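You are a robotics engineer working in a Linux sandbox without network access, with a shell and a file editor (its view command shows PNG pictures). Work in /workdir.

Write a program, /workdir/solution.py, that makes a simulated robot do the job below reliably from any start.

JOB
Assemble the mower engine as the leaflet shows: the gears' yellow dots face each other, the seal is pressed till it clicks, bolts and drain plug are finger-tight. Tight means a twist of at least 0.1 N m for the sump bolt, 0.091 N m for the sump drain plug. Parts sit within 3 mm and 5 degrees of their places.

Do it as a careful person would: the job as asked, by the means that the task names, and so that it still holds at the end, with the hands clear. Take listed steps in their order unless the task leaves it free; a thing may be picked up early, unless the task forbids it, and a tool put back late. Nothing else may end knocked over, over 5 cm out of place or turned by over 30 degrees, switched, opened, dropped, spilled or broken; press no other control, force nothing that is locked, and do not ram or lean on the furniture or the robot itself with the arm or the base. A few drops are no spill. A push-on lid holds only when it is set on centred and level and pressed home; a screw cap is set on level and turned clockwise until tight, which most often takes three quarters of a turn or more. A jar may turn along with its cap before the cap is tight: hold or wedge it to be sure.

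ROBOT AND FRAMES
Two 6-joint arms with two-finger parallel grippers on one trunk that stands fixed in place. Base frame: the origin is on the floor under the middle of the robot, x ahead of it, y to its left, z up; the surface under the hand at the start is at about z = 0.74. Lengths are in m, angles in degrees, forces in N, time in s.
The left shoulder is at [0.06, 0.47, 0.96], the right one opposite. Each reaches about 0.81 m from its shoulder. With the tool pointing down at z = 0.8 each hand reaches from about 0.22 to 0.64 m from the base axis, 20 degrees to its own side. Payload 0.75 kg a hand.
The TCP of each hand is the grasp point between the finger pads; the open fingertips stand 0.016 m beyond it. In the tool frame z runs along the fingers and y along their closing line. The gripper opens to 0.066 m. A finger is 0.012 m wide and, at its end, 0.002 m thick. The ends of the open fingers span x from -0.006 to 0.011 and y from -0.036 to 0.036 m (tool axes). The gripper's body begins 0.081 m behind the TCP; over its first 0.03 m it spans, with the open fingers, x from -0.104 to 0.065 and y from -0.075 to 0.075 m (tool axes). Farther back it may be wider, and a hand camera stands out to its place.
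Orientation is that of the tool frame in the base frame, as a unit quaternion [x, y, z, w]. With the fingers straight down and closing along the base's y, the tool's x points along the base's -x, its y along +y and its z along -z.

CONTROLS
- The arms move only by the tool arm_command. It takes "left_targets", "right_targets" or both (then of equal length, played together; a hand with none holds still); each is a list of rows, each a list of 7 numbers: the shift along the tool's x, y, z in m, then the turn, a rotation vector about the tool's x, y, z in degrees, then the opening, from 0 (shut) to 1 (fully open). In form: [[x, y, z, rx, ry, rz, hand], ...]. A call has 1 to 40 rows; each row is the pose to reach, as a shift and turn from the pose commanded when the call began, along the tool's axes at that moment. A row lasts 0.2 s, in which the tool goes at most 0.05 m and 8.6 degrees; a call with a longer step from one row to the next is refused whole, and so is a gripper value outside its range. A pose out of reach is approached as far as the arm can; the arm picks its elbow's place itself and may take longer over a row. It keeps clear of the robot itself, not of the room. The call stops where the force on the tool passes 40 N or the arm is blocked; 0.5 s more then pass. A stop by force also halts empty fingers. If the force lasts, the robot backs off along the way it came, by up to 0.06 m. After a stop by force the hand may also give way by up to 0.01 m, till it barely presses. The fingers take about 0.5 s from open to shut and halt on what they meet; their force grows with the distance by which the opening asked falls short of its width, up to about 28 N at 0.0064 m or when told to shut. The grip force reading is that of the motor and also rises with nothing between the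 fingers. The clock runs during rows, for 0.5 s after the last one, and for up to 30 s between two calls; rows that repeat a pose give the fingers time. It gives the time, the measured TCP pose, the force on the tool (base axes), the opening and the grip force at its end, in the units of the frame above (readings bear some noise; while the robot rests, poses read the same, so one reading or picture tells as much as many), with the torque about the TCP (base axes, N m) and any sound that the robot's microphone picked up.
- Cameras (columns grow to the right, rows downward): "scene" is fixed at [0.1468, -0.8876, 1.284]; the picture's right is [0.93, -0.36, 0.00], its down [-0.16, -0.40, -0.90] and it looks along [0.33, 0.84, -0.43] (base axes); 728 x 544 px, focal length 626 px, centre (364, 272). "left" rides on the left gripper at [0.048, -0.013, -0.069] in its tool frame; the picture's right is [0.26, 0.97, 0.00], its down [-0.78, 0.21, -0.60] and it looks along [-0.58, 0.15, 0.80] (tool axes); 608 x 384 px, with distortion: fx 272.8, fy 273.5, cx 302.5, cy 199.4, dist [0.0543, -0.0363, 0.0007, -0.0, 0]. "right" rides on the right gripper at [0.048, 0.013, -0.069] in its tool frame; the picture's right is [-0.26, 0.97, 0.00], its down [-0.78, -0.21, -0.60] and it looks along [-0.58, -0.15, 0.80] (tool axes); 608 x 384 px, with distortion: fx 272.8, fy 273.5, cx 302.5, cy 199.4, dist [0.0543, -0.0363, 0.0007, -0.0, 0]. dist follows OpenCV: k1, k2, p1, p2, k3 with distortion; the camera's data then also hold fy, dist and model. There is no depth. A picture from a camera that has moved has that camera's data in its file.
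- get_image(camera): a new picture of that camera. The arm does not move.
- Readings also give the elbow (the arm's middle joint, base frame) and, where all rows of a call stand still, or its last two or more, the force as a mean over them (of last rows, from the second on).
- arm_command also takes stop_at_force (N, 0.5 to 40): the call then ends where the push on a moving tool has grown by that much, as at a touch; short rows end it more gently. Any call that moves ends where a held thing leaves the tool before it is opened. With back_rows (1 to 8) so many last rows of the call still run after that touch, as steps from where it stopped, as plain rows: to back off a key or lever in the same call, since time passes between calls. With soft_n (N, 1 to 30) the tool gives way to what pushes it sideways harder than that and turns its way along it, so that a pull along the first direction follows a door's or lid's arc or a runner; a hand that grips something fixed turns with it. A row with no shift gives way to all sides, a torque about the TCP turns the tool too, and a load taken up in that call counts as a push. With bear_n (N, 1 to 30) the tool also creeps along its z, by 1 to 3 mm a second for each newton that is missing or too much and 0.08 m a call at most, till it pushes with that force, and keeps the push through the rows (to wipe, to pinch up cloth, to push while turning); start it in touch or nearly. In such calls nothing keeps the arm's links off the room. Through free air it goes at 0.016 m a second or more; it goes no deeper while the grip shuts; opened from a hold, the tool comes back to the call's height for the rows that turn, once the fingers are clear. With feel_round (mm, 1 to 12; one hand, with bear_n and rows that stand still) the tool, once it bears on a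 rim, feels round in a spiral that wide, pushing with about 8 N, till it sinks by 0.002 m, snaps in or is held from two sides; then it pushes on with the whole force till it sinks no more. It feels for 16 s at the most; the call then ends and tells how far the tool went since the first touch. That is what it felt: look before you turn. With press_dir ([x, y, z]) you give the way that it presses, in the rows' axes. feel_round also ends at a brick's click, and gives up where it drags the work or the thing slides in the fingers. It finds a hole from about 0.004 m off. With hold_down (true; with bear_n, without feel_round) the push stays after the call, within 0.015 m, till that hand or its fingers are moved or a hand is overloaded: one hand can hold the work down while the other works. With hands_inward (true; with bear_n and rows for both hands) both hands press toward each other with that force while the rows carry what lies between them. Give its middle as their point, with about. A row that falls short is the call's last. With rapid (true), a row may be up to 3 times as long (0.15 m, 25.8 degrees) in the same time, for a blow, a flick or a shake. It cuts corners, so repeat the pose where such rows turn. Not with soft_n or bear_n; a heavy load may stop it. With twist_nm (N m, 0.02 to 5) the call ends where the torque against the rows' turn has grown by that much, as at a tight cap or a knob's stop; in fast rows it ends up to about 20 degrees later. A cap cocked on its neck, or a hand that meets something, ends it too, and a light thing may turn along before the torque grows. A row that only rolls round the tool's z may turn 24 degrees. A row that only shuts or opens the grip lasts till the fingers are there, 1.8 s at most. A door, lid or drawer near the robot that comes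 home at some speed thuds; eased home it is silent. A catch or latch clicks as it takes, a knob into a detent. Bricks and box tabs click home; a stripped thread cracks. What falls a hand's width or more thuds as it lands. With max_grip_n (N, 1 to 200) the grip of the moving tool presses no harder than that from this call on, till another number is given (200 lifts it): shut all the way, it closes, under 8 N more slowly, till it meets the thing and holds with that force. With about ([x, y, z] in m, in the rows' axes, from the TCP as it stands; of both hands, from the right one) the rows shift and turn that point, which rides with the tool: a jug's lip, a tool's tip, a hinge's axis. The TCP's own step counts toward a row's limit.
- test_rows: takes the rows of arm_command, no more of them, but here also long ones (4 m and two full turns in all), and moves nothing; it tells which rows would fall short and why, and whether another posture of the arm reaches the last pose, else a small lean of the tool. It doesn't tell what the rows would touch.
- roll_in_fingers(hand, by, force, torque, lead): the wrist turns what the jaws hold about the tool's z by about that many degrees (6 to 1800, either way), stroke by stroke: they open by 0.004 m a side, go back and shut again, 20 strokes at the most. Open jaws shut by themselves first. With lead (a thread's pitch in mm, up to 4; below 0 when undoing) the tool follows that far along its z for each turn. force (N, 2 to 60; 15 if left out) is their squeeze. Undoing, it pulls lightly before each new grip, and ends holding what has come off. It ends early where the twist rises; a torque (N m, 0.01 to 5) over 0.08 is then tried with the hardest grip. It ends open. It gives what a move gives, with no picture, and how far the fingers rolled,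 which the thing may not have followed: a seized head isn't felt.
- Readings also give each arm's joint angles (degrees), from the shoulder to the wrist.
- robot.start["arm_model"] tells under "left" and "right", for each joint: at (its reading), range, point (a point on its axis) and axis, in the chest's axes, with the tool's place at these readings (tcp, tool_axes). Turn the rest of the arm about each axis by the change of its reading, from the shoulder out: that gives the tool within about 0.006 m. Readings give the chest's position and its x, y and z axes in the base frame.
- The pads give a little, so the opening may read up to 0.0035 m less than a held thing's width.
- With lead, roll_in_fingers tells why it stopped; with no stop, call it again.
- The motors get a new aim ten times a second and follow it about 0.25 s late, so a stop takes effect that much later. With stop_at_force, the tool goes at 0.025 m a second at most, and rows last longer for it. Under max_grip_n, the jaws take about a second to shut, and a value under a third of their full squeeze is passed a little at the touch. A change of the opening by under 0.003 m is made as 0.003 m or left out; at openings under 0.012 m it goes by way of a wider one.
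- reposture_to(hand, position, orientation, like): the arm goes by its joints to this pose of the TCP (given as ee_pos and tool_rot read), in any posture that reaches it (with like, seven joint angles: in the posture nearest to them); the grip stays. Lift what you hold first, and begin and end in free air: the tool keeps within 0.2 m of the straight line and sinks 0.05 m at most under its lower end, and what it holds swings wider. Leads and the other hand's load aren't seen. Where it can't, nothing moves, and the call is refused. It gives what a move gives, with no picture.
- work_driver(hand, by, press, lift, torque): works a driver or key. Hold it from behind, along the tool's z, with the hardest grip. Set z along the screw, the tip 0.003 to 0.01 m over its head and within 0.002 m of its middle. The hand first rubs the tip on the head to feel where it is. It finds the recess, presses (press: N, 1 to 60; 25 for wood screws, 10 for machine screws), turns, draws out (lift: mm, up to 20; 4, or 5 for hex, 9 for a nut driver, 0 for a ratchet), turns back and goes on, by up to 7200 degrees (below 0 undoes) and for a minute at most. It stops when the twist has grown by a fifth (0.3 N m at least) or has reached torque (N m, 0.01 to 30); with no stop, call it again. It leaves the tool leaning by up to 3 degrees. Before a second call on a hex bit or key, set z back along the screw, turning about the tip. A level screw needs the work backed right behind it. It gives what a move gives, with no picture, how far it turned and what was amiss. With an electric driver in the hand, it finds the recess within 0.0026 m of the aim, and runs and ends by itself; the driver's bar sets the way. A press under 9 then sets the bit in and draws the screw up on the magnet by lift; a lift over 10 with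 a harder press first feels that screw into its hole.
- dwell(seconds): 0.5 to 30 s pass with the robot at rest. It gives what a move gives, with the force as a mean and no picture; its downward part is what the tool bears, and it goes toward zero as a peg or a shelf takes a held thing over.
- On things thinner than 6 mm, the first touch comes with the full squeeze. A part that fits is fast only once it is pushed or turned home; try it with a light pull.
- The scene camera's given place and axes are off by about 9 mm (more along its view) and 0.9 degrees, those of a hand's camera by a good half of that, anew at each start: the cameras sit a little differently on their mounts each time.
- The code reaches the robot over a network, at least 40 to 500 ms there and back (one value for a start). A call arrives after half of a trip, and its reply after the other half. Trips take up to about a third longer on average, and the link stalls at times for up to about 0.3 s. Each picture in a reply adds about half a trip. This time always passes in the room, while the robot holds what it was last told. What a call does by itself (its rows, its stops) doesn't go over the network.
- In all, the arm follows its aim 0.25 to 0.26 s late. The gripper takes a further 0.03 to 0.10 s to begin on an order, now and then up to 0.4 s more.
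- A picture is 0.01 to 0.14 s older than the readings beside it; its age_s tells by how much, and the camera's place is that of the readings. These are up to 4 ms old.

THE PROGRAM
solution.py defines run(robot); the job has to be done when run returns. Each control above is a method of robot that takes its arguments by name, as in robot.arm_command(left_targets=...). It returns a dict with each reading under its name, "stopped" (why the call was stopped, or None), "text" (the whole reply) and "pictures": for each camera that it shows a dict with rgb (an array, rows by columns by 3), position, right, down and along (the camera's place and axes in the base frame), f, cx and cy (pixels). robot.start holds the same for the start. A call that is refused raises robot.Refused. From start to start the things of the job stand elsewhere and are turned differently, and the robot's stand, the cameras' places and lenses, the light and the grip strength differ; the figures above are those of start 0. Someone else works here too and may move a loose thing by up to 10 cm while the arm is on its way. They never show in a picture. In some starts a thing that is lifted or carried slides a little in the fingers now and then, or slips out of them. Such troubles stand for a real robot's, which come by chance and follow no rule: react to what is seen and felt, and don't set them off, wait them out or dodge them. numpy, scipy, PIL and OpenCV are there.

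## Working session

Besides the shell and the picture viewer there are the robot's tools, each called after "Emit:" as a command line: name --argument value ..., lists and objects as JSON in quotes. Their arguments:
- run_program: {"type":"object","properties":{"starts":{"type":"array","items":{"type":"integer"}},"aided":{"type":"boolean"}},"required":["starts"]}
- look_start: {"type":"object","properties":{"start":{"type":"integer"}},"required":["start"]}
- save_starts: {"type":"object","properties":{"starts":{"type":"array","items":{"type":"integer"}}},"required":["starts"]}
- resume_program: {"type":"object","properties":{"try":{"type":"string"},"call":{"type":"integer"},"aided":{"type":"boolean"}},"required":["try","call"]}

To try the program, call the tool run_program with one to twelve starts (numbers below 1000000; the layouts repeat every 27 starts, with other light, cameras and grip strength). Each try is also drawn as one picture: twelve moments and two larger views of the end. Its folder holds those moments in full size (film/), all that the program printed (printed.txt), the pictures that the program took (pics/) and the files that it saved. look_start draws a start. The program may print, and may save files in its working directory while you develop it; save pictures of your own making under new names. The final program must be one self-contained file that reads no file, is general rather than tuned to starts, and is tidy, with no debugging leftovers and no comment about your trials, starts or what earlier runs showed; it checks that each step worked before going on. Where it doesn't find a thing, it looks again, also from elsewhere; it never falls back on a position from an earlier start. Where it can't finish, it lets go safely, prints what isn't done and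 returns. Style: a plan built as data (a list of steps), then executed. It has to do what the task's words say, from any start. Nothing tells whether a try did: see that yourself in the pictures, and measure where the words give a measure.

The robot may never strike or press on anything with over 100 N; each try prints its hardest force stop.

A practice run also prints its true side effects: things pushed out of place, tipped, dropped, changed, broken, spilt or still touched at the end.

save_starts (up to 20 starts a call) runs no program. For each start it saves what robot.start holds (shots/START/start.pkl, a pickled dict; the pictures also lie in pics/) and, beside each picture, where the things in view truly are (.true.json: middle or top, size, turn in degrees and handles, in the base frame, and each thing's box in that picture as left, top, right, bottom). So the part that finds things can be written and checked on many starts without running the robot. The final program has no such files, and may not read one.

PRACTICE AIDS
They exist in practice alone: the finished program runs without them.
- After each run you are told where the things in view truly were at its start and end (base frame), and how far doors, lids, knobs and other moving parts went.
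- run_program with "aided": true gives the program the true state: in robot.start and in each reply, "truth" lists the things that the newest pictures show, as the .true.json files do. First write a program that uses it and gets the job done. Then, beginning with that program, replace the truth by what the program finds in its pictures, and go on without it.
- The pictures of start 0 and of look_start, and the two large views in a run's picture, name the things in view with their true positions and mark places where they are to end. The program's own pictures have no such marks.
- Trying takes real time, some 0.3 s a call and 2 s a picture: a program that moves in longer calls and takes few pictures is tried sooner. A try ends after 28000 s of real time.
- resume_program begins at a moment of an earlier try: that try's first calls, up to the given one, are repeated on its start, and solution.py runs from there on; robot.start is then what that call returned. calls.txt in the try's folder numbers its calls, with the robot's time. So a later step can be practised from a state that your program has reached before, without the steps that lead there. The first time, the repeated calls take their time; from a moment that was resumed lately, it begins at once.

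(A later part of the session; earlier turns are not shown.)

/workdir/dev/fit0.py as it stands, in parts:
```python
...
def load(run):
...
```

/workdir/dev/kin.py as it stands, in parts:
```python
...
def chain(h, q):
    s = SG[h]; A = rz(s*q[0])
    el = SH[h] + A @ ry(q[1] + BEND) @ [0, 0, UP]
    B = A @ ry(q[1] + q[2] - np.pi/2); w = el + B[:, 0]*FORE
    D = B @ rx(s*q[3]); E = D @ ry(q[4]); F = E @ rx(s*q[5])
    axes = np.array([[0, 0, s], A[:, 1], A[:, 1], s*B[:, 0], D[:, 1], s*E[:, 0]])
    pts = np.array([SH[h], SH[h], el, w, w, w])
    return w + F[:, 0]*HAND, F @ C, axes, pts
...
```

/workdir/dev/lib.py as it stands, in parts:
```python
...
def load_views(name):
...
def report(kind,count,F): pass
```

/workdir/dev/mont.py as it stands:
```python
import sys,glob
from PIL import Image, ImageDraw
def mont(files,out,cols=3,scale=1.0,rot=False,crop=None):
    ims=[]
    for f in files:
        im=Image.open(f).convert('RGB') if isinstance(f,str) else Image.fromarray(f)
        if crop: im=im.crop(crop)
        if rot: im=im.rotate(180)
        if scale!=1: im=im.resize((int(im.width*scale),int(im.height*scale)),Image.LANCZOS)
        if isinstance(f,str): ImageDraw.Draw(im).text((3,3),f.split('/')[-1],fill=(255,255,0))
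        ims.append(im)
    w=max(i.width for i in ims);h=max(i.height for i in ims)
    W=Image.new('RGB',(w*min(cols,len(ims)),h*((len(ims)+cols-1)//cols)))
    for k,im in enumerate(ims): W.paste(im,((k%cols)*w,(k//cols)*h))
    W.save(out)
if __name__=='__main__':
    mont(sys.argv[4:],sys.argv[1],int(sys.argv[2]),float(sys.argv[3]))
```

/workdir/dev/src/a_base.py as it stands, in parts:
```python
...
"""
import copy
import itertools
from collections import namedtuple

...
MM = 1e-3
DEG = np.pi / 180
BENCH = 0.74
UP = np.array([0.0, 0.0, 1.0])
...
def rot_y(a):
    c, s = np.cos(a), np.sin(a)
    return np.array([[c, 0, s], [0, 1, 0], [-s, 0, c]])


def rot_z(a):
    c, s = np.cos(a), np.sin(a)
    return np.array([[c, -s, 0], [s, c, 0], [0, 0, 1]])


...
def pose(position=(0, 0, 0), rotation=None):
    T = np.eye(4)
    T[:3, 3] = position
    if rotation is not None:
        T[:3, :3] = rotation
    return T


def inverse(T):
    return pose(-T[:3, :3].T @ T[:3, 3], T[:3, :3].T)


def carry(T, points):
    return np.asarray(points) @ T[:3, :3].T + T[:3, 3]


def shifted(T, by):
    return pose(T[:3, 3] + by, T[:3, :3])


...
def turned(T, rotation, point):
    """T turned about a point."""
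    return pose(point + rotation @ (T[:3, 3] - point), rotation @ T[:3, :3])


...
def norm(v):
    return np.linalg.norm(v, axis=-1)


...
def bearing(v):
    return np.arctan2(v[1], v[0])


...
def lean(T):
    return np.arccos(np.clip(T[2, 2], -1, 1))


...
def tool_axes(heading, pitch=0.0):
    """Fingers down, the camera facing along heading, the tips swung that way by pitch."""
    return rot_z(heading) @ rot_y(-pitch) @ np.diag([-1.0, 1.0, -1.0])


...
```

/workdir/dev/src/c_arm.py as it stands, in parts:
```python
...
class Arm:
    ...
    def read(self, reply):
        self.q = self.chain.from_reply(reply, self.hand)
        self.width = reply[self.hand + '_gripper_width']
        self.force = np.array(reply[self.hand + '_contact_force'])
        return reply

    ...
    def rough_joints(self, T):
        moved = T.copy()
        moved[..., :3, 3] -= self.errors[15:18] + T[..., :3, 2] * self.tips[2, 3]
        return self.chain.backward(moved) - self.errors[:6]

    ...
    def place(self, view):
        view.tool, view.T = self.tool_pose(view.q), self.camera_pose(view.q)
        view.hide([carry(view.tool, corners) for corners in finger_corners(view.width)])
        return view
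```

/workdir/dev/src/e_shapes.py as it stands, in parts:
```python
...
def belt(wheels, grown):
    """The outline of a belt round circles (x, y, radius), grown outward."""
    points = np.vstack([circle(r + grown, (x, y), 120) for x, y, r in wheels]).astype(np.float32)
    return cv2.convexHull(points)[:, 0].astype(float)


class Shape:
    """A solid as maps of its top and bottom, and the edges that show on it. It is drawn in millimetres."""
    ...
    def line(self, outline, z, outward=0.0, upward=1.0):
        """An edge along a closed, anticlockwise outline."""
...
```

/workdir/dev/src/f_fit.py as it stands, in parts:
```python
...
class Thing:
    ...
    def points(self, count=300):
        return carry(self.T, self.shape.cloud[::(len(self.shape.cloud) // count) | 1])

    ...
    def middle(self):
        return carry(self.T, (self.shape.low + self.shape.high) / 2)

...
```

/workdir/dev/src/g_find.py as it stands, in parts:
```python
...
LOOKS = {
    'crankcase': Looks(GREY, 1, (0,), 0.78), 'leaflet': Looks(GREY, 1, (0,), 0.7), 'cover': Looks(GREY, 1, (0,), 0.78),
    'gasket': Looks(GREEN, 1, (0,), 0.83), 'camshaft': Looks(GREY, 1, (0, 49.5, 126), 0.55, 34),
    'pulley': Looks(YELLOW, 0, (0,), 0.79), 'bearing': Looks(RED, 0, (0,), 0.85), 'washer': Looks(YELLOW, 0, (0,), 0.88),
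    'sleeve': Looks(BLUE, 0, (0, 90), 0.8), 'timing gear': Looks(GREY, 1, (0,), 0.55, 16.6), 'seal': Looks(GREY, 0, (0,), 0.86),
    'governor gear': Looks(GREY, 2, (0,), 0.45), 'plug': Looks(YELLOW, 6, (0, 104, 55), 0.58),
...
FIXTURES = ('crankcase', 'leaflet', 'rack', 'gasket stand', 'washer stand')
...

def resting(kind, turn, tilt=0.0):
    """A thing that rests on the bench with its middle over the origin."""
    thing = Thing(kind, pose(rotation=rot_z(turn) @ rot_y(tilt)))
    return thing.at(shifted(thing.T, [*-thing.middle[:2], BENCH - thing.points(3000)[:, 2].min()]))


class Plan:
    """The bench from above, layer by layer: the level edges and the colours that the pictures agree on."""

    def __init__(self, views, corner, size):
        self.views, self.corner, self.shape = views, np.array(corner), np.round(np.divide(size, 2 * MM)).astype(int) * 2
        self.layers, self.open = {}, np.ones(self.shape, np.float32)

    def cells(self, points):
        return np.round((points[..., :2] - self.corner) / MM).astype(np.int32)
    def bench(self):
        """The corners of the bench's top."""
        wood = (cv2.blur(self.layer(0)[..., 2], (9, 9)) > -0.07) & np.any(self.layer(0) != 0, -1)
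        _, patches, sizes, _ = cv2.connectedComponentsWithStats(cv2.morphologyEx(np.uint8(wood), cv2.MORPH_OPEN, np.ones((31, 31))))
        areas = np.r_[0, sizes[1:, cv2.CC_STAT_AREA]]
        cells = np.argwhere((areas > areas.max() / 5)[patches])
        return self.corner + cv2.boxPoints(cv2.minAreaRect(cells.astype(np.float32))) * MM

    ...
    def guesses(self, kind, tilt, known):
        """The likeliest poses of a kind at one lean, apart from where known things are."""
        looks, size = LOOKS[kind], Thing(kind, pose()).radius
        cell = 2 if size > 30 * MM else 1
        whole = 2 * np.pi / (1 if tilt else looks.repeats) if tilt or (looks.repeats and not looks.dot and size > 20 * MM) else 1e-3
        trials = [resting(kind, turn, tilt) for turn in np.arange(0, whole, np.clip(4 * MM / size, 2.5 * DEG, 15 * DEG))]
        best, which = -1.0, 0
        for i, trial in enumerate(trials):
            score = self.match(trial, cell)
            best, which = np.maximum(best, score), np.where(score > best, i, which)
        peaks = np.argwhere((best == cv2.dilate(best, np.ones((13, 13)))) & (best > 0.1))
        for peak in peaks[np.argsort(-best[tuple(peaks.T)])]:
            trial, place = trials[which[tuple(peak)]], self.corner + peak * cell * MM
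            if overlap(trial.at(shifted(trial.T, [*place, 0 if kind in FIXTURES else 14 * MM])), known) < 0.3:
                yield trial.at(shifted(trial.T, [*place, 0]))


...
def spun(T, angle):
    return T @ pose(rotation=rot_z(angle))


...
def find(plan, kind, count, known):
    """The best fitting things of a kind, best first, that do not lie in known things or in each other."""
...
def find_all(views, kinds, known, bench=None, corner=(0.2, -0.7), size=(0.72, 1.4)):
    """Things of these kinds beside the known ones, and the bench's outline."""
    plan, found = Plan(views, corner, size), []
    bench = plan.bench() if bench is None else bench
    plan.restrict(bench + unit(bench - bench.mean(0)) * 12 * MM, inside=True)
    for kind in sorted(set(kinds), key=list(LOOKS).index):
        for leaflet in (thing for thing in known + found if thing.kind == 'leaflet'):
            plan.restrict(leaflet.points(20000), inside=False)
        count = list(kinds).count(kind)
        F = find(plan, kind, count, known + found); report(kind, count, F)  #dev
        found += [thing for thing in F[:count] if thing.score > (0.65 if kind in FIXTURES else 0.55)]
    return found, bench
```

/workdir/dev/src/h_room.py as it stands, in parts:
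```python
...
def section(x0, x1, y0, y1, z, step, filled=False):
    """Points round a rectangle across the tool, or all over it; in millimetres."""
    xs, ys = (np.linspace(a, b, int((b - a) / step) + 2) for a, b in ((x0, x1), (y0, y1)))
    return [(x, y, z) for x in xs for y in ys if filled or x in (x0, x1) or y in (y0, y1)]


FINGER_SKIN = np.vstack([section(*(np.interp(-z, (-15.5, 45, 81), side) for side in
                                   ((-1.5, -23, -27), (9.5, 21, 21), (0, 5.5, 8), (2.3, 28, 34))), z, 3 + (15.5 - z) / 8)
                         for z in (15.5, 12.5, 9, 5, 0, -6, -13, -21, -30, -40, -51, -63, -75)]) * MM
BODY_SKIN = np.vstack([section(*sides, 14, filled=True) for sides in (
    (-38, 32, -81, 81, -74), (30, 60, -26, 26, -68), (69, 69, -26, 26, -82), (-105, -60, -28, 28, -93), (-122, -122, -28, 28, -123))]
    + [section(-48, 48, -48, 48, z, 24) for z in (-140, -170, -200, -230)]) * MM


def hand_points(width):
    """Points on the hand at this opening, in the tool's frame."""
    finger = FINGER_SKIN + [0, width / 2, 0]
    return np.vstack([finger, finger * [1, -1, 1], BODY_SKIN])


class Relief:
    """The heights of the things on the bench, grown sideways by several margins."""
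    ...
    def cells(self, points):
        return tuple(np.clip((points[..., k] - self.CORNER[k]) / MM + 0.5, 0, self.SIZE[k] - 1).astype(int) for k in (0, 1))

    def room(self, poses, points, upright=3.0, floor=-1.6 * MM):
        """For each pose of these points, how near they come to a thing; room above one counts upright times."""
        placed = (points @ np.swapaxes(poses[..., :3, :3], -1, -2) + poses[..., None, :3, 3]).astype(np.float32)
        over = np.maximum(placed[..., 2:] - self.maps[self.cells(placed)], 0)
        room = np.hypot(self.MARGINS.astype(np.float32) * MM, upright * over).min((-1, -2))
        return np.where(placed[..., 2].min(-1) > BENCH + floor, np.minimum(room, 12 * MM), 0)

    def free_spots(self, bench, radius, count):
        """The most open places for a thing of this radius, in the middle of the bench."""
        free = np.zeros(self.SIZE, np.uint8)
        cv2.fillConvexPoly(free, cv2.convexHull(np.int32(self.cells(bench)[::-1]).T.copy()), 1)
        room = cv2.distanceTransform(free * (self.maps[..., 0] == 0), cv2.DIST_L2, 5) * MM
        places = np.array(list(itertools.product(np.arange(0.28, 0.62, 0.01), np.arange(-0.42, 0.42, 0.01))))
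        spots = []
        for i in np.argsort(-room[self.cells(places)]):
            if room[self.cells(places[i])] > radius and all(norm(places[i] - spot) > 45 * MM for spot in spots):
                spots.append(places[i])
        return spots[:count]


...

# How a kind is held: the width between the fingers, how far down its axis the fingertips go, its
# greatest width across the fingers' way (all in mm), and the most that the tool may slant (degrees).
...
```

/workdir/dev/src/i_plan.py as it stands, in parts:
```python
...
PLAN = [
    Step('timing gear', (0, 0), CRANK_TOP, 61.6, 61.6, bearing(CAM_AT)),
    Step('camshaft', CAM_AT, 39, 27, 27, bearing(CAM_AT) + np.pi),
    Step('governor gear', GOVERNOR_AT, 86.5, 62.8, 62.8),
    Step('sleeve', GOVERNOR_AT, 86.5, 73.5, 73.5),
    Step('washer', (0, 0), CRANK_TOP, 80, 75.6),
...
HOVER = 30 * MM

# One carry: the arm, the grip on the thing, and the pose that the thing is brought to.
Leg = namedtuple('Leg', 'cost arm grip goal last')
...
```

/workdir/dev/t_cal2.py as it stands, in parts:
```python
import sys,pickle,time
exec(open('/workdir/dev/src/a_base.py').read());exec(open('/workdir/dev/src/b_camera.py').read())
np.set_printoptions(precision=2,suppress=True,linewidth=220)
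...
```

```bash
cd /workdir/dev; python - <<'E'
s=open('src/h_room.py').read()
a=s.index('# How a kind is held')
s=s[:a]+'''# How a kind is held: the width between the fingers, how far down its axis the fingertips go and its
# greatest width across the fingers' way (all in mm). A kind's first hold is the one that seats it. The others,
# in which it may lie askew till the fingers shut, only serve to move it on the bench, and have a cost.
Hold = namedtuple('Hold', 'width floor across askew cost', defaults=(0, 0))
HOLDS = {
    'timing gear': [Hold(38, 4, 42)], 'camshaft': [Hold(14, 54, 14)], 'governor gear': [Hold(43, 1.5, 47)],
    'sleeve': [Hold(12, 9.5, 12)], 'washer': [Hold(35, -0.5, 36)], 'bearing': [Hold(42, 3, 44)],
    'dowel': [Hold(10, 12, 10)], 'gasket': [Hold(6.7, -4, 7)], 'cover': [Hold(46, 27, 46)],
    'plug': [Hold(16, 11.2, 18.5)], 'seal': [Hold(35.8, 2.5, 36)], 'pulley': [Hold(52, 4, 54)],
    'bolt': [Hold(13, 39.7, 15)] + [Hold(8, floor, 8 + abs(askew) / 3.5, askew, (30 - floor) / 8 + (askew / 25) ** 2)
                                    for floor in (22, 15, 8, 1) for askew in (0, 20, -20, 35, -35, 50, -50)],
}
KEYED = ('timing gear', 'camshaft', 'gasket', 'cover')


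def awkwardness(arm, tools, rise, relief=None, width=OPEN):
    """The cost of each of these tool poses, to be come down to from this much higher with the fingers so wide."""
    cost = np.full(len(tools), np.inf)
    slant, skew = np.arccos(np.clip(-tools[:, 2, 2], -1, 1)), np.abs(tools[:, 2, 1])
    some = np.flatnonzero((slant < 56 * DEG) & (skew < 0.7))
    low, high = arm.rough_joints(tools[some]), arm.rough_joints(pose(UP * rise) @ tools[some])
    leeway = np.minimum(arm.chain.leeway(low), arm.chain.leeway(high))
    cost[some] = np.where((leeway > 2 * DEG) & (np.abs(low - high).max(-1) < 60 * DEG),
                          (np.maximum(15 * DEG - leeway, 0) / (7 * DEG)) ** 2, np.inf)
    if relief:
        some = np.isfinite(cost)
        room = relief.room(tools[some], hand_points(width))
        cost[some] += np.where(room > 0.5 * MM, 12 * np.exp(-room / (1.5 * MM)) + (12 * MM - room) / (30 * MM), np.inf)
    return cost + (slant / (25 * DEG)) ** 2 + (skew / 0.2) ** 2


def grip_sites(kind):
    """Where (x, y in mm) and facing which way the fingers may take a kind."""
    if kind != 'gasket':
        return [(np.zeros(2), heading) for heading in np.arange(0, 360, 10) * DEG]
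    band = Shape(1).line(belt(WALL, 0), 0).edges[::4]
    return [(at, bearing(along * way)) for at, along in zip(band[:, :2], band[:, 3:5]) for way in (1, -1)
            if norm(at - np.array(DOWELS_AT + BOLTS_AT)).min() > 23]


@functools.cache
def grips(kind, hold):
    """The tool's poses in the frame of a thing that it holds so, by pitch and site."""
    steepest = 140 if max(LOOKS[kind].leans) else 40
    table = []
    for pitch, (at, heading) in itertools.product(np.arange(-steepest, steepest + 1, 10) * DEG, grip_sites(kind)):
        axes = tool_axes(heading, pitch)
        pad = np.array([4, 0, 15 - (3 - 5 * abs(np.cos(pitch)) if hold.cost else 4 * abs(np.sin(pitch)))])
        lowest = ((np.array([(-1, 0, 15), (9, 0, 15), (-4, 0, 7), (10.5, 0, 7)]) - pad) @ axes[2]).min()
        table.append(pose(np.r_[at, hold.floor - lowest] * MM, axes @ rot_z(hold.askew * DEG)) @ pose(-pad * MM))
    return np.reshape(table, (steepest // 5 + 1, -1, 4, 4))


def grip_costs(arm, kind, hold, T, rise, relief=None, spare=3 * MM):
    table = grips(kind, hold)
    costs = awkwardness(arm, T @ table.reshape(-1, 4, 4), rise, relief, hold.across * MM + 2 * spare)
    return costs.reshape(table.shape[:2]) + hold.cost
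'''
open('src/h_room.py','w').write(s)
s=open('src/a_base.py').read()
s=s.replace("import copy\n","import copy\nimport functools\n")
open('src/a_base.py','w').write(s)
s=open('src/i_plan.py').read()
a=s.index('# One carry')
s=s[:a]+'''DETOUR = 3.5

Pick = namedtuple('Pick', 'cost arm hold grip')


def cheapest(options):
    return min(options, key=lambda option: option[0])


class Routes:
    """The ways in which the arms can bring a kind of part to its place."""

    def __init__(self, arms, step, engine, relief):
        self.arms, self.kind, self.relief, self.hold = arms, step.kind, relief, HOLDS[step.kind][0]
        self.goal = engine @ pose(np.r_[step.at, step.release] * MM, rot_z(step.turn))
        self.rise = (step.mouth - step.release + 12) * MM
        self.seats = [grip_costs(arm, self.kind, self.hold, self.goal, self.rise, relief, 1.5 * MM) for arm in arms]
        if self.kind not in KEYED:
            self.seats = [costs.min(1, keepdims=True) for costs in self.seats]

    def picks(self, T, hold, relief, onward):
        for arm, then in zip(self.arms, onward):
            costs = grip_costs(arm, self.kind, hold, T, HOVER, relief) + then
            best = np.unravel_index(costs.argmin(), costs.shape)
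            yield Pick(costs[best], arm, hold, grips(self.kind, hold)[best])

    def direct(self, T, relief=None):
        return cheapest(self.picks(T, self.hold, relief, self.seats))

    def best_pick(self, thing, detour=DETOUR):
        """The pick that leads straight to the seat, unless a stop on the bench makes all easier."""
        best = self.direct(thing.T, self.relief)
        onward = detour + np.min(self.seats) + (0 if 0 in LOOKS[self.kind].leans else 6)
        for hold in HOLDS[self.kind]:
            if best.cost > onward + hold.cost:
                best = cheapest([best, *self.picks(thing.T, hold, self.relief, (onward, onward))])
        return best

    def seating(self, arm, grip, width):
        """The cost of seating a thing that is held by this grip, and its pose for that."""
        goals = np.array([spun(self.goal, turn) for turn in np.arange(0, 1 if self.kind in KEYED else 360, 5) * DEG])
        return cheapest(zip(awkwardness(arm, goals @ grip, self.rise, self.relief, width + 3 * MM), goals))

    def stopover(self, arm, thing, grip, width, spots):
        """The cost of going on by way of one of these spots, and the thing's pose there."""
        turns = [rot_z(turn) for turn in np.arange(0, 360, 15) * DEG]
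        rests = turns * (0 in LOOKS[self.kind].leans) + [R @ thing.T[:3, :3] for R in turns if lean(thing.T) > 70 * DEG]
        rests = [set_on_bench(thing.at(pose(rotation=R))).T for R in rests]
        options = [(np.inf, None)]
        for spot in spots:
            poses = pose([*spot, 0]) @ rests
            costs = awkwardness(arm, poses @ grip, HOVER, self.relief, width + 6 * MM)
            some = np.argsort(costs)[:np.isfinite(costs).sum() if self.kind in KEYED or lean(thing.T) > 70 * DEG else 1]
            for _, i in sorted((costs[i] + self.direct(poses[i]).cost, i) for i in some)[:2]:
                if costs[i] < cheapest(options)[0]:
                    options.append((costs[i] + self.direct(poses[i], self.relief).cost, poses[i]))
        return cheapest(options)
'''
open('src/i_plan.py','w').write(s)
s=open('src/g_find.py').read()
a=s.index('def resting(');b=s.index('class Plan')
s=s[:a]+'''def set_on_bench(thing):
    """The thing, turned as it is, resting on the bench with its middle over the origin."""
    return thing.at(shifted(thing.T, [*-thing.middle[:2], BENCH - thing.points(3000)[:, 2].min()]))


'''+s[b:]
s=s.replace("trials = [resting(kind, turn, tilt) for turn in np.arange(0, whole, np.clip(4 * MM / size, 2.5 * DEG, 15 * DEG))]",
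"""trials = [set_on_bench(Thing(kind, pose(rotation=rot_z(turn) @ rot_y(tilt))))
                  for turn in np.arange(0, whole, np.clip(4 * MM / size, 2.5 * DEG, 15 * DEG))]""")
s=s.replace("""        F = find(plan, kind, count, known + found); report(kind, count, F)  #dev
        found += [thing for thing in F[:count] if thing.score > (0.65 if kind in FIXTURES else 0.55)]""","""        fits = find(plan, kind, count, known + found)
        report(kind, count, fits)  #dev
        found += [thing for thing in fits[:count] if thing.score > (0.65 if kind in FIXTURES else 0.55)]""")
open('src/g_find.py','w').write(s)
E
cat > t_grip.py <<'E'
from lib import *
for n in map(int,sys.argv[1:]):
    A,V,D=load_views(f'/workdir/data/s{n}.pkl');K,bench=pickle.load(open(f'/workdir/data/k{n}.pkl','rb'));K=[Thing(*k) for k in K];E=[k for k in K if k.kind=='crankcase'][0];t=time.time()
    if n==2: K=[k for k in K if k.kind!='gasket stand']
    todo=list(K);out=[]
    for st in PLAN:
        c=[k for k in todo if k.kind==st.kind]
        if not c: continue
        c=[(RT.best_pick(th).cost,th,RT) for th in c for RT in [Routes(list(A.values()),st,E.T,Relief([k for k in K if k is not th]))]]
        _,th,RT=cheapest(c);todo.remove(th);o=st.kind[:4]+' '
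        for _ in range(3):
            P=RT.best_pick(th)
            if not np.isfinite(P.cost): o+='FAIL(%.2f,%.2f)'%tuple(th.middle[:2]);break
            o+='%s%.0f%s/%.0f'%(P.arm.hand[0],np.arccos(-(th.T@P.grip)[2,2])/DEG,'(%d,%d)'%(P.hold.floor,P.hold.askew) if P.hold.cost else '',P.cost)
            g=P.grip@pose([.004,0,.013],rot_z(-P.hold.askew*DEG))@pose([-.004,0,-.013])
            c0=np.inf if P.hold.cost else RT.seating(P.arm,g,P.hold.across*MM)[0]
            if c0<np.min(RT.seats)+DETOUR+(6 if st.kind=='bolt' else 0): break
            c1,T=RT.stopover(P.arm,th,g,P.hold.across*MM,RT.relief.free_spots(bench,th.radius*.8+8*MM,16))
            if c0<c1+DETOUR: o+='!';break
            if not np.isfinite(c1): o+='NOSPOT';break
            th.T=T;o+='>'
        out.append(o);th.T=E.T@pose(np.r_[st.at,st.seat]*MM,rot_z(st.turn))
    print(n,' '.join(x for x in out if '>' in x or 'FAIL' in x or 'NOSP' in x or '!' in x),'t%.0f'%(time.time()-t))
E
export OMP_NUM_THREADS=1 OPENBLAS_NUM_THREADS=1; python t_grip.py 0 1 2 3 4 5 6 & python t_grip.py 7 8 9 11 12 14 19; wait
```

```text
0 cams r30/5>r20/2 dowe r0/4>l20/2 bolt l12/11>l43/6 bolt r13/11>l43/6 bolt FAIL(0.59,0.01) seal r0/5>r0/5>r0/5> t6
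1 wash r10/4>l10/1 bear r0/4>l10/0 bolt r38(22,0)/14>r43/6 bolt FAIL(0.56,0.06) bolt FAIL(0.59,0.13) pull r0/4>l20/2 t5
2 timi l0/4>r10/0 dowe FAIL(0.65,-0.13) gask l0/6NOSPOT bolt r13/13NOSPOT bolt r22/14NOSPOT t4
3 cams r10/4NOSPOT dowe r0/4>r0/4>r0/4> t4
4 bolt r8/10>r42/5 bolt l13(22,0)/12>l44/6 t4
5 timi r20/5>r10/0 cove l30/5>l20/1 bolt r2/10>r41/5 plug r9/4>r5/4>r5/4> t5
6 cams r10/4>r10/1 dowe r0/4>l20/3 t4
7 dowe r0/4>l20/2 bolt r27/12>r43/6 bolt r39(22,0)/19>l42/6 bolt FAIL(0.62,-0.03) seal r0/5>r0/5>r0/5> t6
8 timi r0/4>l20/1 cams l40/6>l0/0 slee r0/4>l20/2 bolt r7/10>l45/6 bolt l13(22,0)/14>l44/6 bolt l40(1,0)/17>l41/5 bolt FAIL(0.61,-0.03) plug r0/4>l20/1 pull r0/4>l10/0 t7
9 cams r1/4! wash r0/4>l20/2 dowe r0/4>l20/3 bolt r17/10>l43/6 bolt FAIL(0.55,0.07) seal r0/5>l10/3 pull r0/4>l10/1 t5
11 gove r0/4NOSPOT slee r40/9! wash r30/13NOSPOT plug r20/5>r0/4>r0/4> t5
12 cams r4/4>r0/0 t3
14 cams r0/4>l10/0 bear r0/4>l0/0 dowe r0/4>l0/1 bolt r29(22,0)/13>r42/5 plug r0/4>l0/0 seal r30/9>l0/2 pull r0/4>l0/0 t6
19 timi r20/4>l0/0 bear r0/4>r0/4>r0/4> bolt r10/11>l43/6 bolt FAIL(0.61,-0.03) t5
```

```bash
cd /workdir/dev; cat > /tmp/g.py <<'E'
import sys; sys.path.insert(0,'/workdir/dev')
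from lib import *
for n,x,y in ((0,.59,.01),(1,.56,.06),(1,.59,.13),(2,.65,-.13),(7,.62,-.03),(8,.61,-.03),(9,.55,.07),(19,.61,-.03)):
    A,V,D=load_views(f'/workdir/data/s{n}.pkl');K=[Thing(*k) for k in pickle.load(open(f'/workdir/data/k{n}.pkl','rb'))[0] if k[0]!='gasket stand']
    th=min([k for k in K if k.kind in('bolt','dowel')],key=lambda k:norm(k.middle[:2]-[x,y]));E=[k for k in K if k.kind=='crankcase'][0]
    R=Relief([k for k in K if k is not th and (k.kind in FIXTURES)]);out=[]
    for h,a in A.items():
      for hold in HOLDS[th.kind]:
        c=grip_costs(a,th.kind,hold,th.T,HOVER).ravel();G=grips(th.kind,hold).reshape(-1,4,4);P=hand_points(hold.across*MM+6*MM)
        for i in np.flatnonzero(np.isfinite(c)):
            W=carry(th.T@G[i],P);over=W[:,2]-R.maps[R.cells(W)][:,1];low=W[:,2].min()-BENCH
            out.append((max(0,-over.min())/3+max(0,-low-1.6*MM),h,c[i],hold.floor,hold.askew,np.arccos(-(th.T@G[i])[2,2])/DEG,P[over.argmin()]/MM,carry(inverse(E.T),W[over.argmin()])/MM,over.min()/MM,low/MM))
    print(n,th.kind,th.middle[:2]/MM,'inE',carry(inverse(E.T),th.middle)[:2]/MM,'yaw%.0f'%(bearing(th.T[:3,2])/DEG),len(out),A['right'].errors[:6]/DEG)
    for o in sorted(out,key=lambda o:o[0])[:2]: print('     %s c%.0f floor %d askew %d slant %.0f pt %s at %s over %.1f low %.1f'%o[1:])
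E
python /tmp/g.py
```

```text
0 bolt [591.91  13.24] inE [143.09 -66.86] yaw46 239 [-1.12 -0.09 -0.15  1.59  0.9   1.8 ]
     right c12 floor 8 askew 20 slant 48 pt [ 32.   40.5 -74. ] at [ 55.03 -94.25  59.21] over -12.5 low -1.8
     right c12 floor 1 askew 0 slant 50 pt [ 32.   67.5 -74. ] at [  34.62 -100.78   58.17] over -13.5 low -1.4
1 bolt [562.43  58.93] inE [157.28 -77.11] yaw-120 931 [ 0.16  0.61 -0.4  -0.43 -3.01  4.15]
     right c8 floor 39 askew 0 slant 51 pt [ 18.15  32.13 -30.  ] at [  99.97 -113.82   28.75] over 12.7 low 1.0
     right c7 floor 39 askew 0 slant 51 pt [-14.67  81.   -74.  ] at [ 47.27 -99.56  74.7 ] over 3.0 low 2.2
1 bolt [593.11 125.11] inE [188.86 -11.36] yaw124 1409 [ 0.16  0.61 -0.4  -0.43 -3.01  4.15]
     left c13 floor 15 askew -50 slant 23 pt [-23.67  20.06 -51.  ] at [155.18  -7.69  69.7 ] over -1.3 low -1.8
     left c14 floor 8 askew -50 slant 23 pt [-38. -27. -74.] at [147.04  39.44  70.54] over -0.5 low -2.7
2 dowel [ 648.94 -126.03] inE [150.82 -65.52] yaw0 27 [ 0.09 -0.44 -0.36  0.47 -0.62  5.69]
     right c4 floor 12 askew 0 slant 30 pt [-38.  -40.5 -74. ] at [ 63.3  -84.48  70.35] over -1.3 low 11.1
     right c5 floor 12 askew 0 slant 30 pt [-38. -54. -74.] at [ 57.71 -90.56  70.35] over -1.3 low 11.1
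7 bolt [616.23 -25.8 ] inE [ 171.96 -111.8 ] yaw-53 81 [ 1.16 -0.13  0.13 -3.29  0.13  3.95]
     right c17 floor 22 askew 50 slant 48 pt [ 32.   40.5 -74. ] at [  96.11 -172.55   30.35] over -1.4 low -5.5
     right c18 floor 15 askew -50 slant 48 pt [ 32. -27. -74.] at [ 106.16 -172.99   35.86] over 4.1 low -6.4
8 bolt [609.56 -26.77] inE [ 164.3  -205.98] yaw140 124 [-1.07 -0.08 -0.03  0.48  3.53  0.52]
     right c13 floor 22 askew -50 slant 41 pt [ 32. -81. -74.] at [  96.92 -305.2    30.7 ] over -2.8 low -2.6
     right c14 floor 15 askew -50 slant 41 pt [ 32. -81. -74.] at [ 102.25 -309.65   29.8 ] over -3.7 low -3.5
9 bolt [553.48  65.44] inE [158.54 -68.18] yaw143 1190 [-1.53  0.27 -0.08  3.19  1.57 -0.1 ]
     left c7 floor 15 askew 35 slant 22 pt [ 60. -26. -68.] at [99.46 -9.25 59.17] over -11.8 low 0.3
     left c12 floor 8 askew 50 slant 22 pt [ 21.   -45.14 -63.  ] at [101.29 -44.51  59.35] over -11.6 low -1.9
19 bolt [614.06 -27.19] inE [ 162.69 -120.49] yaw-59 103 [ 0.56 -0.25  0.04  0.17 -2.69 -1.64]
     right c19 floor 22 askew 20 slant 46 pt [ 32.  81. -74.] at [  67.13 -197.29    5.6 ] over -10.2 low -4.8
     right c19 floor 15 askew 35 slant 46 pt [ 50.  26. -68.] at [ 102.55 -191.39   28.08] over -3.7 low -7.0
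```

```bash
cd /workdir/dev; python - <<'E'
s=open('src/h_room.py').read()
a=s.index('FINGER_SKIN =');b=s.index('def hand_points')
s=s[:a]+'''FINGER_SKIN = np.vstack([section(*(np.interp(-z, (-15.5, 45, 81), side) for side in
                                   ((-1.5, -23, -27), (9.5, 21, 21), (0, 5.5, 8), (2.3, 28, 28))), z, 3 + (15.5 - z) / 8)
                         for z in (15.5, 12.5, 9, 5, 0, -6, -13, -21, -30, -40, -51, -63, -75)]) * MM
BODY_SKIN = np.vstack([section(*sides, 14, filled=True) for sides in (
    (-20, 20, -78, 78, -79), (-38, 32, -78, 78, -92), (40, 58, -28, 28, -77), (67, 67, -28, 28, -88),
    (-106, -60, -28, 28, -97), (-122, -122, -28, 28, -126))] + [section(-48, 48, -48, 48, z, 24) for z in (-140, -170, -200, -230)]) * MM


'''+s[b:]
s=s.replace("room = relief.room(tools[some], hand_points(width))","room = relief.room(tools[some], hand_points(width), 3.0, -1.6 * MM - 5 * MM * skew[some])")
s=s.replace("upright=3.0, floor=-1.6 * MM","upright, floor")
s=s.replace("'gasket': [Hold(6.7, -4, 7)]","'gasket': [Hold(6.7, -1.5, 7)]")
a=s.index('    def free_spots');b=s.index('# ----',a)
s=s[:a]+'''    def free_spots(self, bench, radius):
        """Places in the middle of the bench that are open for this radius, the most open first."""
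        free = np.zeros(self.SIZE, np.uint8)
        cv2.fillConvexPoly(free, cv2.convexHull(np.int32(self.cells(bench)[::-1]).T.copy()), 1)
        places = np.array(list(itertools.product(np.arange(0.26, 0.62, 0.01), np.arange(-0.42, 0.42, 0.01))))
        room = cv2.distanceTransform(free * (self.maps[..., 0] == 0), cv2.DIST_L2, 5)[self.cells(places)] * MM
        spots = []
        for i in np.argsort(-room)[:(room > radius).sum()]:
            if all(norm(places[i] - spot) > 35 * MM for spot in spots):
                spots.append(places[i])
        return spots


'''+s[b:]
s=s.replace('''def grip_costs(''','''def squared(grip, hold):
    """What becomes of a grip once the fingers have shut."""
    return turned(grip, rot(grip[:3, 2] * -hold.askew * DEG), carry(grip, [4 * MM, 0, 0]))


def grip_costs(''')
open('src/h_room.py','w').write(s)
s=open('src/i_plan.py').read()
a=s.index('class Routes')
s=s[:a]+'''class Routes:
    """The ways in which the arms can bring a part to its place."""

    def __init__(self, shop, step, thing):
        self.arms, self.thing, self.kind, self.hold = shop.arms, thing, step.kind, HOLDS[step.kind][0]
        self.relief = shop.relief(thing)
        self.spots = self.relief.free_spots(shop.bench, norm(thing.shape.cloud - thing.shape.cloud.mean(0)).max() + 6 * MM)
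        self.goal, self.rise = shop.place_of(step, step.release), (step.mouth - step.release + 12) * MM
        self.seats = [grip_costs(arm, self.kind, self.hold, self.goal, self.rise, self.relief, 1.5 * MM) for arm in self.arms]
        if self.kind not in KEYED:
            self.seats = [costs.min(1, keepdims=True) for costs in self.seats]
        self.least = np.min(self.seats) + (0 if 0 in LOOKS[self.kind].leans else 5)

    def picks(self, T, hold, relief, onward=(0, 0)):
        for arm, then in zip(self.arms, onward):
            costs = grip_costs(arm, self.kind, hold, T, HOVER, relief) + then
            best = np.unravel_index(costs.argmin(), costs.shape)
            yield Pick(costs[best], arm, hold, grips(self.kind, hold)[best])

    def direct(self, T, relief=None):
        return cheapest(self.picks(T, self.hold, relief, self.seats))

    def best_pick(self, detour):
        """The pick that leads straight to the seat, unless a stop on the bench makes all easier."""
        best, easy = self.direct(self.thing.T, self.relief), []
        for hold in HOLDS[self.kind]:
            if cheapest([best, *easy]).cost > hold.cost:
                easy += self.picks(self.thing.T, hold, self.relief)
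        for pick in sorted(easy, key=lambda pick: pick.cost)[:3]:
            if pick.cost + detour + self.least < best.cost:
                onward, _ = self.stopover(pick.arm, squared(pick.grip, pick.hold), pick.hold)
                best = cheapest([best, pick._replace(cost=pick.cost + detour + onward)])
        return best

    def seating(self, arm, grip, hold):
        """The cost of seating the part from this grip, and its pose for that."""
        goals = np.array([spun(self.goal, turn) for turn in np.arange(0, 1 if self.kind in KEYED else 360, 5) * DEG])
        costs = awkwardness(arm, goals @ grip, self.rise, self.relief, (hold.across + 3) * MM)
        return cheapest(zip(costs + (0 if hold == self.hold else np.inf), goals))

    def stopover(self, arm, grip, hold):
        """The cost of going on from this grip by way of a place on the bench, and the part's pose there."""
        turns, lying = [rot_z(turn) for turn in np.arange(0, 360, 15) * DEG], lean(self.thing.T) > 70 * DEG
        rests = turns * (0 in LOOKS[self.kind].leans) + [R @ self.thing.T[:3, :3] for R in turns if lying]
        rests = [set_on_bench(self.thing.at(pose(rotation=R))).T for R in rests]
        guesses = []
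        for spot in self.spots:
            poses = pose([*spot, 0]) @ rests
            costs = awkwardness(arm, poses @ grip, HOVER)
            some = np.argsort(costs)[:min(np.isfinite(costs).sum(), 12 if lying or self.kind in KEYED else 1)]
            guesses += [(costs[i] + self.direct(poses[i]).cost, poses[i]) for i in some]
        best = np.inf, None
        for guess, T in sorted(guesses, key=lambda guess: guess[0]):
            if guess < best[0] - 0.7:
                down = awkwardness(arm, T[None] @ grip, HOVER, self.relief, (hold.across + 6) * MM)[0]
                best = cheapest([best, (down + self.direct(T, self.relief).cost, T)])
        return best
'''
s=s.replace("DETOUR = 3.5","DETOUR = 3.0")
open('src/i_plan.py','w').write(s)
E
cat > src/j_shop.py <<'E'


# ---------------------------------------------------------------------------- the work

class Shop:
    """The two arms and what is known of the things on the bench."""

    def __init__(self, robot):
        self.robot = robot
        self.arms = [Arm(robot, hand) for hand in ('left', 'right')]
        self.things, self.mounted, self.bench = [], [], None

    @property
    def engine(self):
        return next(thing for thing in self.things if thing.kind == 'crankcase')

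    def relief(self, without=None):
        return Relief([thing for thing in self.things if thing is not without])

    def place_of(self, step, height):
        return self.engine.T @ pose(np.r_[step.at, height] * MM, rot_z(step.turn))
E
cat >> lib.py <<'E'
def load_shop(n,robot=None):
    A,V,D=load_views(f'/workdir/data/s{n}.pkl');K,bench=pickle.load(open(f'/workdir/data/k{n}.pkl','rb'))
    S=Shop(robot or A['left'].robot)
    for a in S.arms: a.__dict__.update(D['arms'][a.hand]); a.wood=A[a.hand].wood
    S.things=[Thing(*k) for k in K if not(n==2 and k[0]=='gasket stand')];S.bench=bench
    return S
E
cat > t_grip.py <<'E'
from lib import *
for n in map(int,sys.argv[1:]):
    S=load_shop(n);t=time.time();todo=list(S.things);out=[]
    for st in PLAN:
        c=[k for k in todo if k.kind==st.kind]
        if not c: continue
        _,th,RT=cheapest([(RT.best_pick(DETOUR).cost,th,RT) for th in c for RT in [Routes(S,st,th)]]);todo.remove(th);o=st.kind[:4]+' '
        for k in range(3):
            det=DETOUR*(1+3*k);P=RT.best_pick(det)
            if not np.isfinite(P.cost): o+='FAIL(%.2f,%.2f)'%tuple(th.middle[:2]);break
            o+='%s%.0f%s/%.0f'%(P.arm.hand[0],np.arccos(-(th.T@P.grip)[2,2])/DEG,'(%d,%d)'%(P.hold.floor,P.hold.askew) if P.hold.cost else '',P.cost)
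            g=squared(P.grip,P.hold);c0=RT.seating(P.arm,g,P.hold)[0]
            if c0<RT.least+det: break
            c1,T=RT.stopover(P.arm,g,P.hold)
            if c0<c1+det: o+='!';break
            if not np.isfinite(c1): o+='NOSPOT';break
            th.T=T;o+='>'
        out.append(o+' '*(P.cost>7));th.T=S.place_of(st,st.seat)
    print(n,' '.join(x.strip() for x in out if '>' in x or 'FAIL' in x or 'NOSP' in x or x[-1]==' '),'t%.0f'%(time.time()-t))
E
export OMP_NUM_THREADS=1 OPENBLAS_NUM_THREADS=1; python t_grip.py 0 1 2 3 4 5 6 & python t_grip.py 7 8 9 11 12 14 19; wait
```

```text
Traceback (most recent call last):
  File "/workdir/dev/t_grip.py", line 18, in <module>
    out.append(o+' '*(P.cost>7));th.T=S.place_of(st,st.seat)
                 ~~~^^~~~~~~~~~
TypeError: can't multiply sequence by non-int of type 'numpy.bool'
Traceback (most recent call last):
  File "/workdir/dev/t_grip.py", line 18, in <module>
    out.append(o+' '*(P.cost>7));th.T=S.place_of(st,st.seat)
                 ~~~^^~~~~~~~~~
TypeError: can't multiply sequence by non-int of type 'numpy.bool'
```

```bash
cd /workdir/dev; sed -i "s/' '\*(P.cost>7)/' '*int(P.cost>7)/" t_grip.py; export OMP_NUM_THREADS=1 OPENBLAS_NUM_THREADS=1; python t_grip.py 0 1 2 3 4 5 6 & python t_grip.py 7 8 9 11 12 14 19; wait
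```

```text
7 dowe r0/4>l0/1 bolt r27/11>r43/6 bolt r30(22,0)/18>l42/5 bolt FAIL(0.62,-0.03) seal r0/5>l0/2 t13
8 timi r0/3>l0/0 cams l40/8>l0/0 slee r0/4>l0/1 dowe r0/4>l0/1 bolt r7/9>l45/6 bolt l5(22,0)/12>l44/6 bolt l21(1,0)/16>l31/6 bolt FAIL(0.61,-0.03) plug r0/3>l0/0 pull r0/3>l0/0 t14
9 wash r0/3>l0/0 dowe r0/4>l0/1 bolt r17/10>l43/6 bolt FAIL(0.55,0.07) seal r0/5>l0/2 pull r0/3>l0/0 t10
11 gove r0/4>l10/1 slee r40/9! wash r30/14>l0/0 bolt l44/7 bolt r43/8 plug r20/5>l0/0 t7
12  t6
14 cams r0/3>l0/0 bear r0/3>l0/0 dowe r0/4>l0/1 dowe r0/4>l0/1 bolt r29(22,0)/14>r42/5 plug r0/3>l0/0 seal r30/10>l0/2 pull r0/3>l0/0 t14
19 timi r20/4>l0/0 wash r29/9 bear r0/3>l0/0 bolt r35/8 bolt r37/12 bolt FAIL(0.61,-0.03) plug r20/8 pull r0/3>l0/0 t8
0 cams r30/7>l20/1 wash r0/3>l0/0 dowe r0/4>l0/1 bolt l53/8 bolt r13/12>l43/6 bolt FAIL(0.59,0.01) seal r0/5>l0/2 t14
1 bear r0/3>l0/0 bolt l43/12 bolt r51/10 bolt r38(22,0)/16>l43/6 bolt l23(8,-50)/25>l42/5 pull r0/3>l0/0 t16
2 timi l0/4>r10/0 dowe r30/7 bolt r43/8 bolt r7/10>r43/6 bolt r22/16>r41/5 t18
3 cams r10/4>r10/0 dowe r0/4>l0/1 bolt l43/7 bolt r34/8 bolt r34/8 bolt r3/9>r43/5 t8
4 bolt r8/9>r42/5 bolt l13(22,0)/13>l44/6 t15
5 timi r20/5>r10/0 cove l30/7>l20/1 bolt l42/7 bolt r2/9>r41/6 plug r55/9! t12
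6 cams r10/4>l10/1 dowe r0/4>l0/1 bolt r35/10 t8
```

```bash
cd /workdir/dev; sed -i 's/((0,.59,.01),(1,.56,.06),(1,.59,.13),(2,.65,-.13),/((0,.59,.01),/; s/max(0,-low-1.6\*MM)/max(0,-low-1.6*MM-5*MM*abs((th.T@G[i])[2,1]))/; s/\[:2\]: print/[:4]: print/' /tmp/g.py; python /tmp/g.py
```

```text
0 bolt [591.91  13.24] inE [143.09 -66.86] yaw46 239 [-1.12 -0.09 -0.15  1.59  0.9   1.8 ]
     right c12 floor 1 askew 0 slant 50 pt [ 20.  65. -79.] at [  41.41 -101.19   69.53] over -2.2 low -1.4
     right c11 floor 1 askew -20 slant 50 pt [  6.67  78.   -79.  ] at [  28.49 -101.29   61.69] over -10.0 low 0.2
     right c17 floor 1 askew 20 slant 50 pt [ 32. -78. -92.] at [ 107.34 -208.1    21.27] over -10.8 low -4.3
     right c12 floor 8 askew 20 slant 48 pt [ 21.    37.86 -63.  ] at [ 69.55 -88.11  58.46] over -13.2 low -1.8
7 bolt [616.23 -25.8 ] inE [ 171.96 -111.8 ] yaw-53 81 [ 1.16 -0.13  0.13 -3.29  0.13  3.95]
     right c21 floor 22 askew 35 slant 49 pt [ 32.  78. -92.] at [  56.52 -175.77   14.09] over -1.7 low -6.3
     right c20 floor 15 askew 35 slant 48 pt [ 20.  78. -79.] at [  64.13 -168.26   13.68] over -2.1 low -6.4
     right c15 floor 22 askew -50 slant 49 pt [ 32. -78. -92.] at [  97.19 -221.23   28.25] over -3.5 low -4.8
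     right c21 floor 8 askew 35 slant 48 pt [ 32.  52. -92.] at [  77.09 -180.26   32.48] over 0.7 low -7.3
8 bolt [609.56 -26.77] inE [ 164.3  -205.98] yaw140 124 [-1.07 -0.08 -0.03  0.48  3.53  0.52]
     right c14 floor 15 askew -50 slant 41 pt [ 21.   -20.06 -51.  ] at [ 118.18 -246.06   37.98] over 4.5 low -3.5
     right c13 floor 22 askew -50 slant 41 pt [ 21.   -42.14 -51.  ] at [ 115.16 -262.47   31.99] over -1.5 low -2.6
     right c15 floor 22 askew -50 slant 40 pt [ 20. -78. -79.] at [ 117.51 -312.76   36.56] over 3.1 low -4.3
     right c16 floor 22 askew -35 slant 40 pt [ 21. -40. -51.] at [ 113.73 -260.55   27.92] over -5.5 low -4.4
9 bolt [553.48  65.44] inE [158.54 -68.18] yaw143 1190 [-1.53  0.27 -0.08  3.19  1.57 -0.1 ]
     left c9 floor 8 askew 35 slant 22 pt [ 58. -28. -77.] at [100.88 -13.89  66.74] over -4.3 low -0.6
     left c10 floor 15 askew 35 slant 24 pt [  6.67 -65.   -79.  ] at [ 66.53 -75.29  67.38] over -4.3 low -1.0
     left c11 floor 1 askew 35 slant 22 pt [ 58. -28. -77.] at [106.38 -18.12  65.82] over -5.2 low -1.5
     left c9 floor 1 askew 20 slant 22 pt [ 58. -28. -77.] at [ 96.67 -30.69  65.75] over -5.2 low -0.2
19 bolt [614.06 -27.19] inE [ 162.69 -120.49] yaw-59 103 [ 0.56 -0.25  0.04  0.17 -2.69 -1.64]
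     right c19 floor 22 askew 20 slant 46 pt [ 20.  78. -79.] at [  61.8  -188.26   13.85] over -2.0 low -4.8
     right c18 floor 22 askew 20 slant 46 pt [ 21.    37.86 -63.  ] at [ 108.1  -185.62   29.12] over -2.7 low -4.6
     right c19 floor 15 askew 20 slant 46 pt [ 20.  78. -79.] at [  66.55 -194.41   13.96] over -1.8 low -5.5
     right c19 floor 22 askew 20 slant 46 pt [-25.   -37.86 -63.  ] at [ 104.24 -186.32   26.76] over -5.0 low -5.0
```

```bash
cd /workdir/dev; cat > /tmp/g2.py <<'E'
import sys; sys.path.insert(0,'/workdir/dev')
from lib import *
S=load_shop(7);a=S.arms[1];print(a.errors[15:22]/MM,a.tips[:3,3]/MM)
for p in (25,30,35,40,45,50):
    T=pose([.616,-.026,.745],tool_axes(38.6*DEG,p*DEG))@pose([-.004,0,-.013]);q=a.rough_joints(T);print(p,q/DEG,norm(carry(T,[0,0,-.1997])-a.chain.shoulder))
print({k:v['range'] for k,v in enumerate(S.robot.start['arm_model']['right']['joints'])} if 'joints' in S.robot.start['arm_model']['right'] else S.robot.start['arm_model']['right'])
E
python /tmp/g2.py
```

```text
[-0.77  0.75 -2.06 -3.52 -0.37  0.13  0.27] [ 0.59 -0.84 -0.53]
25 [37.36   nan   nan   nan   nan   nan] 0.6255994721282071
30 [37.36   nan   nan   nan   nan   nan] 0.609322871105853
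35 [37.35 71.28 33.59  3.37 40.   -4.09] 0.5940519101798727
40 [37.35 67.   44.62  3.41 28.25 -4.13] 0.5799866286696341
45 [37.35 64.63 52.13  3.5  18.11 -4.22] 0.567327497028371
50 [37.35 63.36 57.76  3.78  8.75 -4.49] 0.5562699045868881
{'at': [21.55, -6.82, 0.0, 89.98, -0.02, 97.6, 21.4], 'range': [[-175.0, 175.0], [-104.0, 70.0], [0.0, 0.0], [2.0, 178.0], [-175.0, 175.0], [-105.0, 126.0], [-175.0, 175.0]], 'point': [[0.06, -0.47, -0.048], [0.06, -0.47, 0.0], [0.06, -0.47, 0.0], [0.0819, -0.4614, 0.3049], [0.2666, -0.3884, 0.3288], [0.3589, -0.352, 0.3407], [0.3576, -0.3525, 0.236]], 'axis': [[0.0, 0.0, 1.0], [-0.3672, 0.9301, 0.0], [0.0, 0.0, 0.0], [-0.3672, 0.9301, 0.0], [0.9235, 0.3646, 0.1191], [-0.3672, 0.9301, -0.0004], [-0.0122, -0.0052, -0.9999]], 'slides': [False, False, False, False, False, False, False], 'tcp': [0.3566, -0.353, 0.141], 'tool_axes': [[-0.9999, -0.0017, 0.0114], [-0.0017, 1.0, -0.0052], [-0.0114, -0.0052, -0.9999]]}
```

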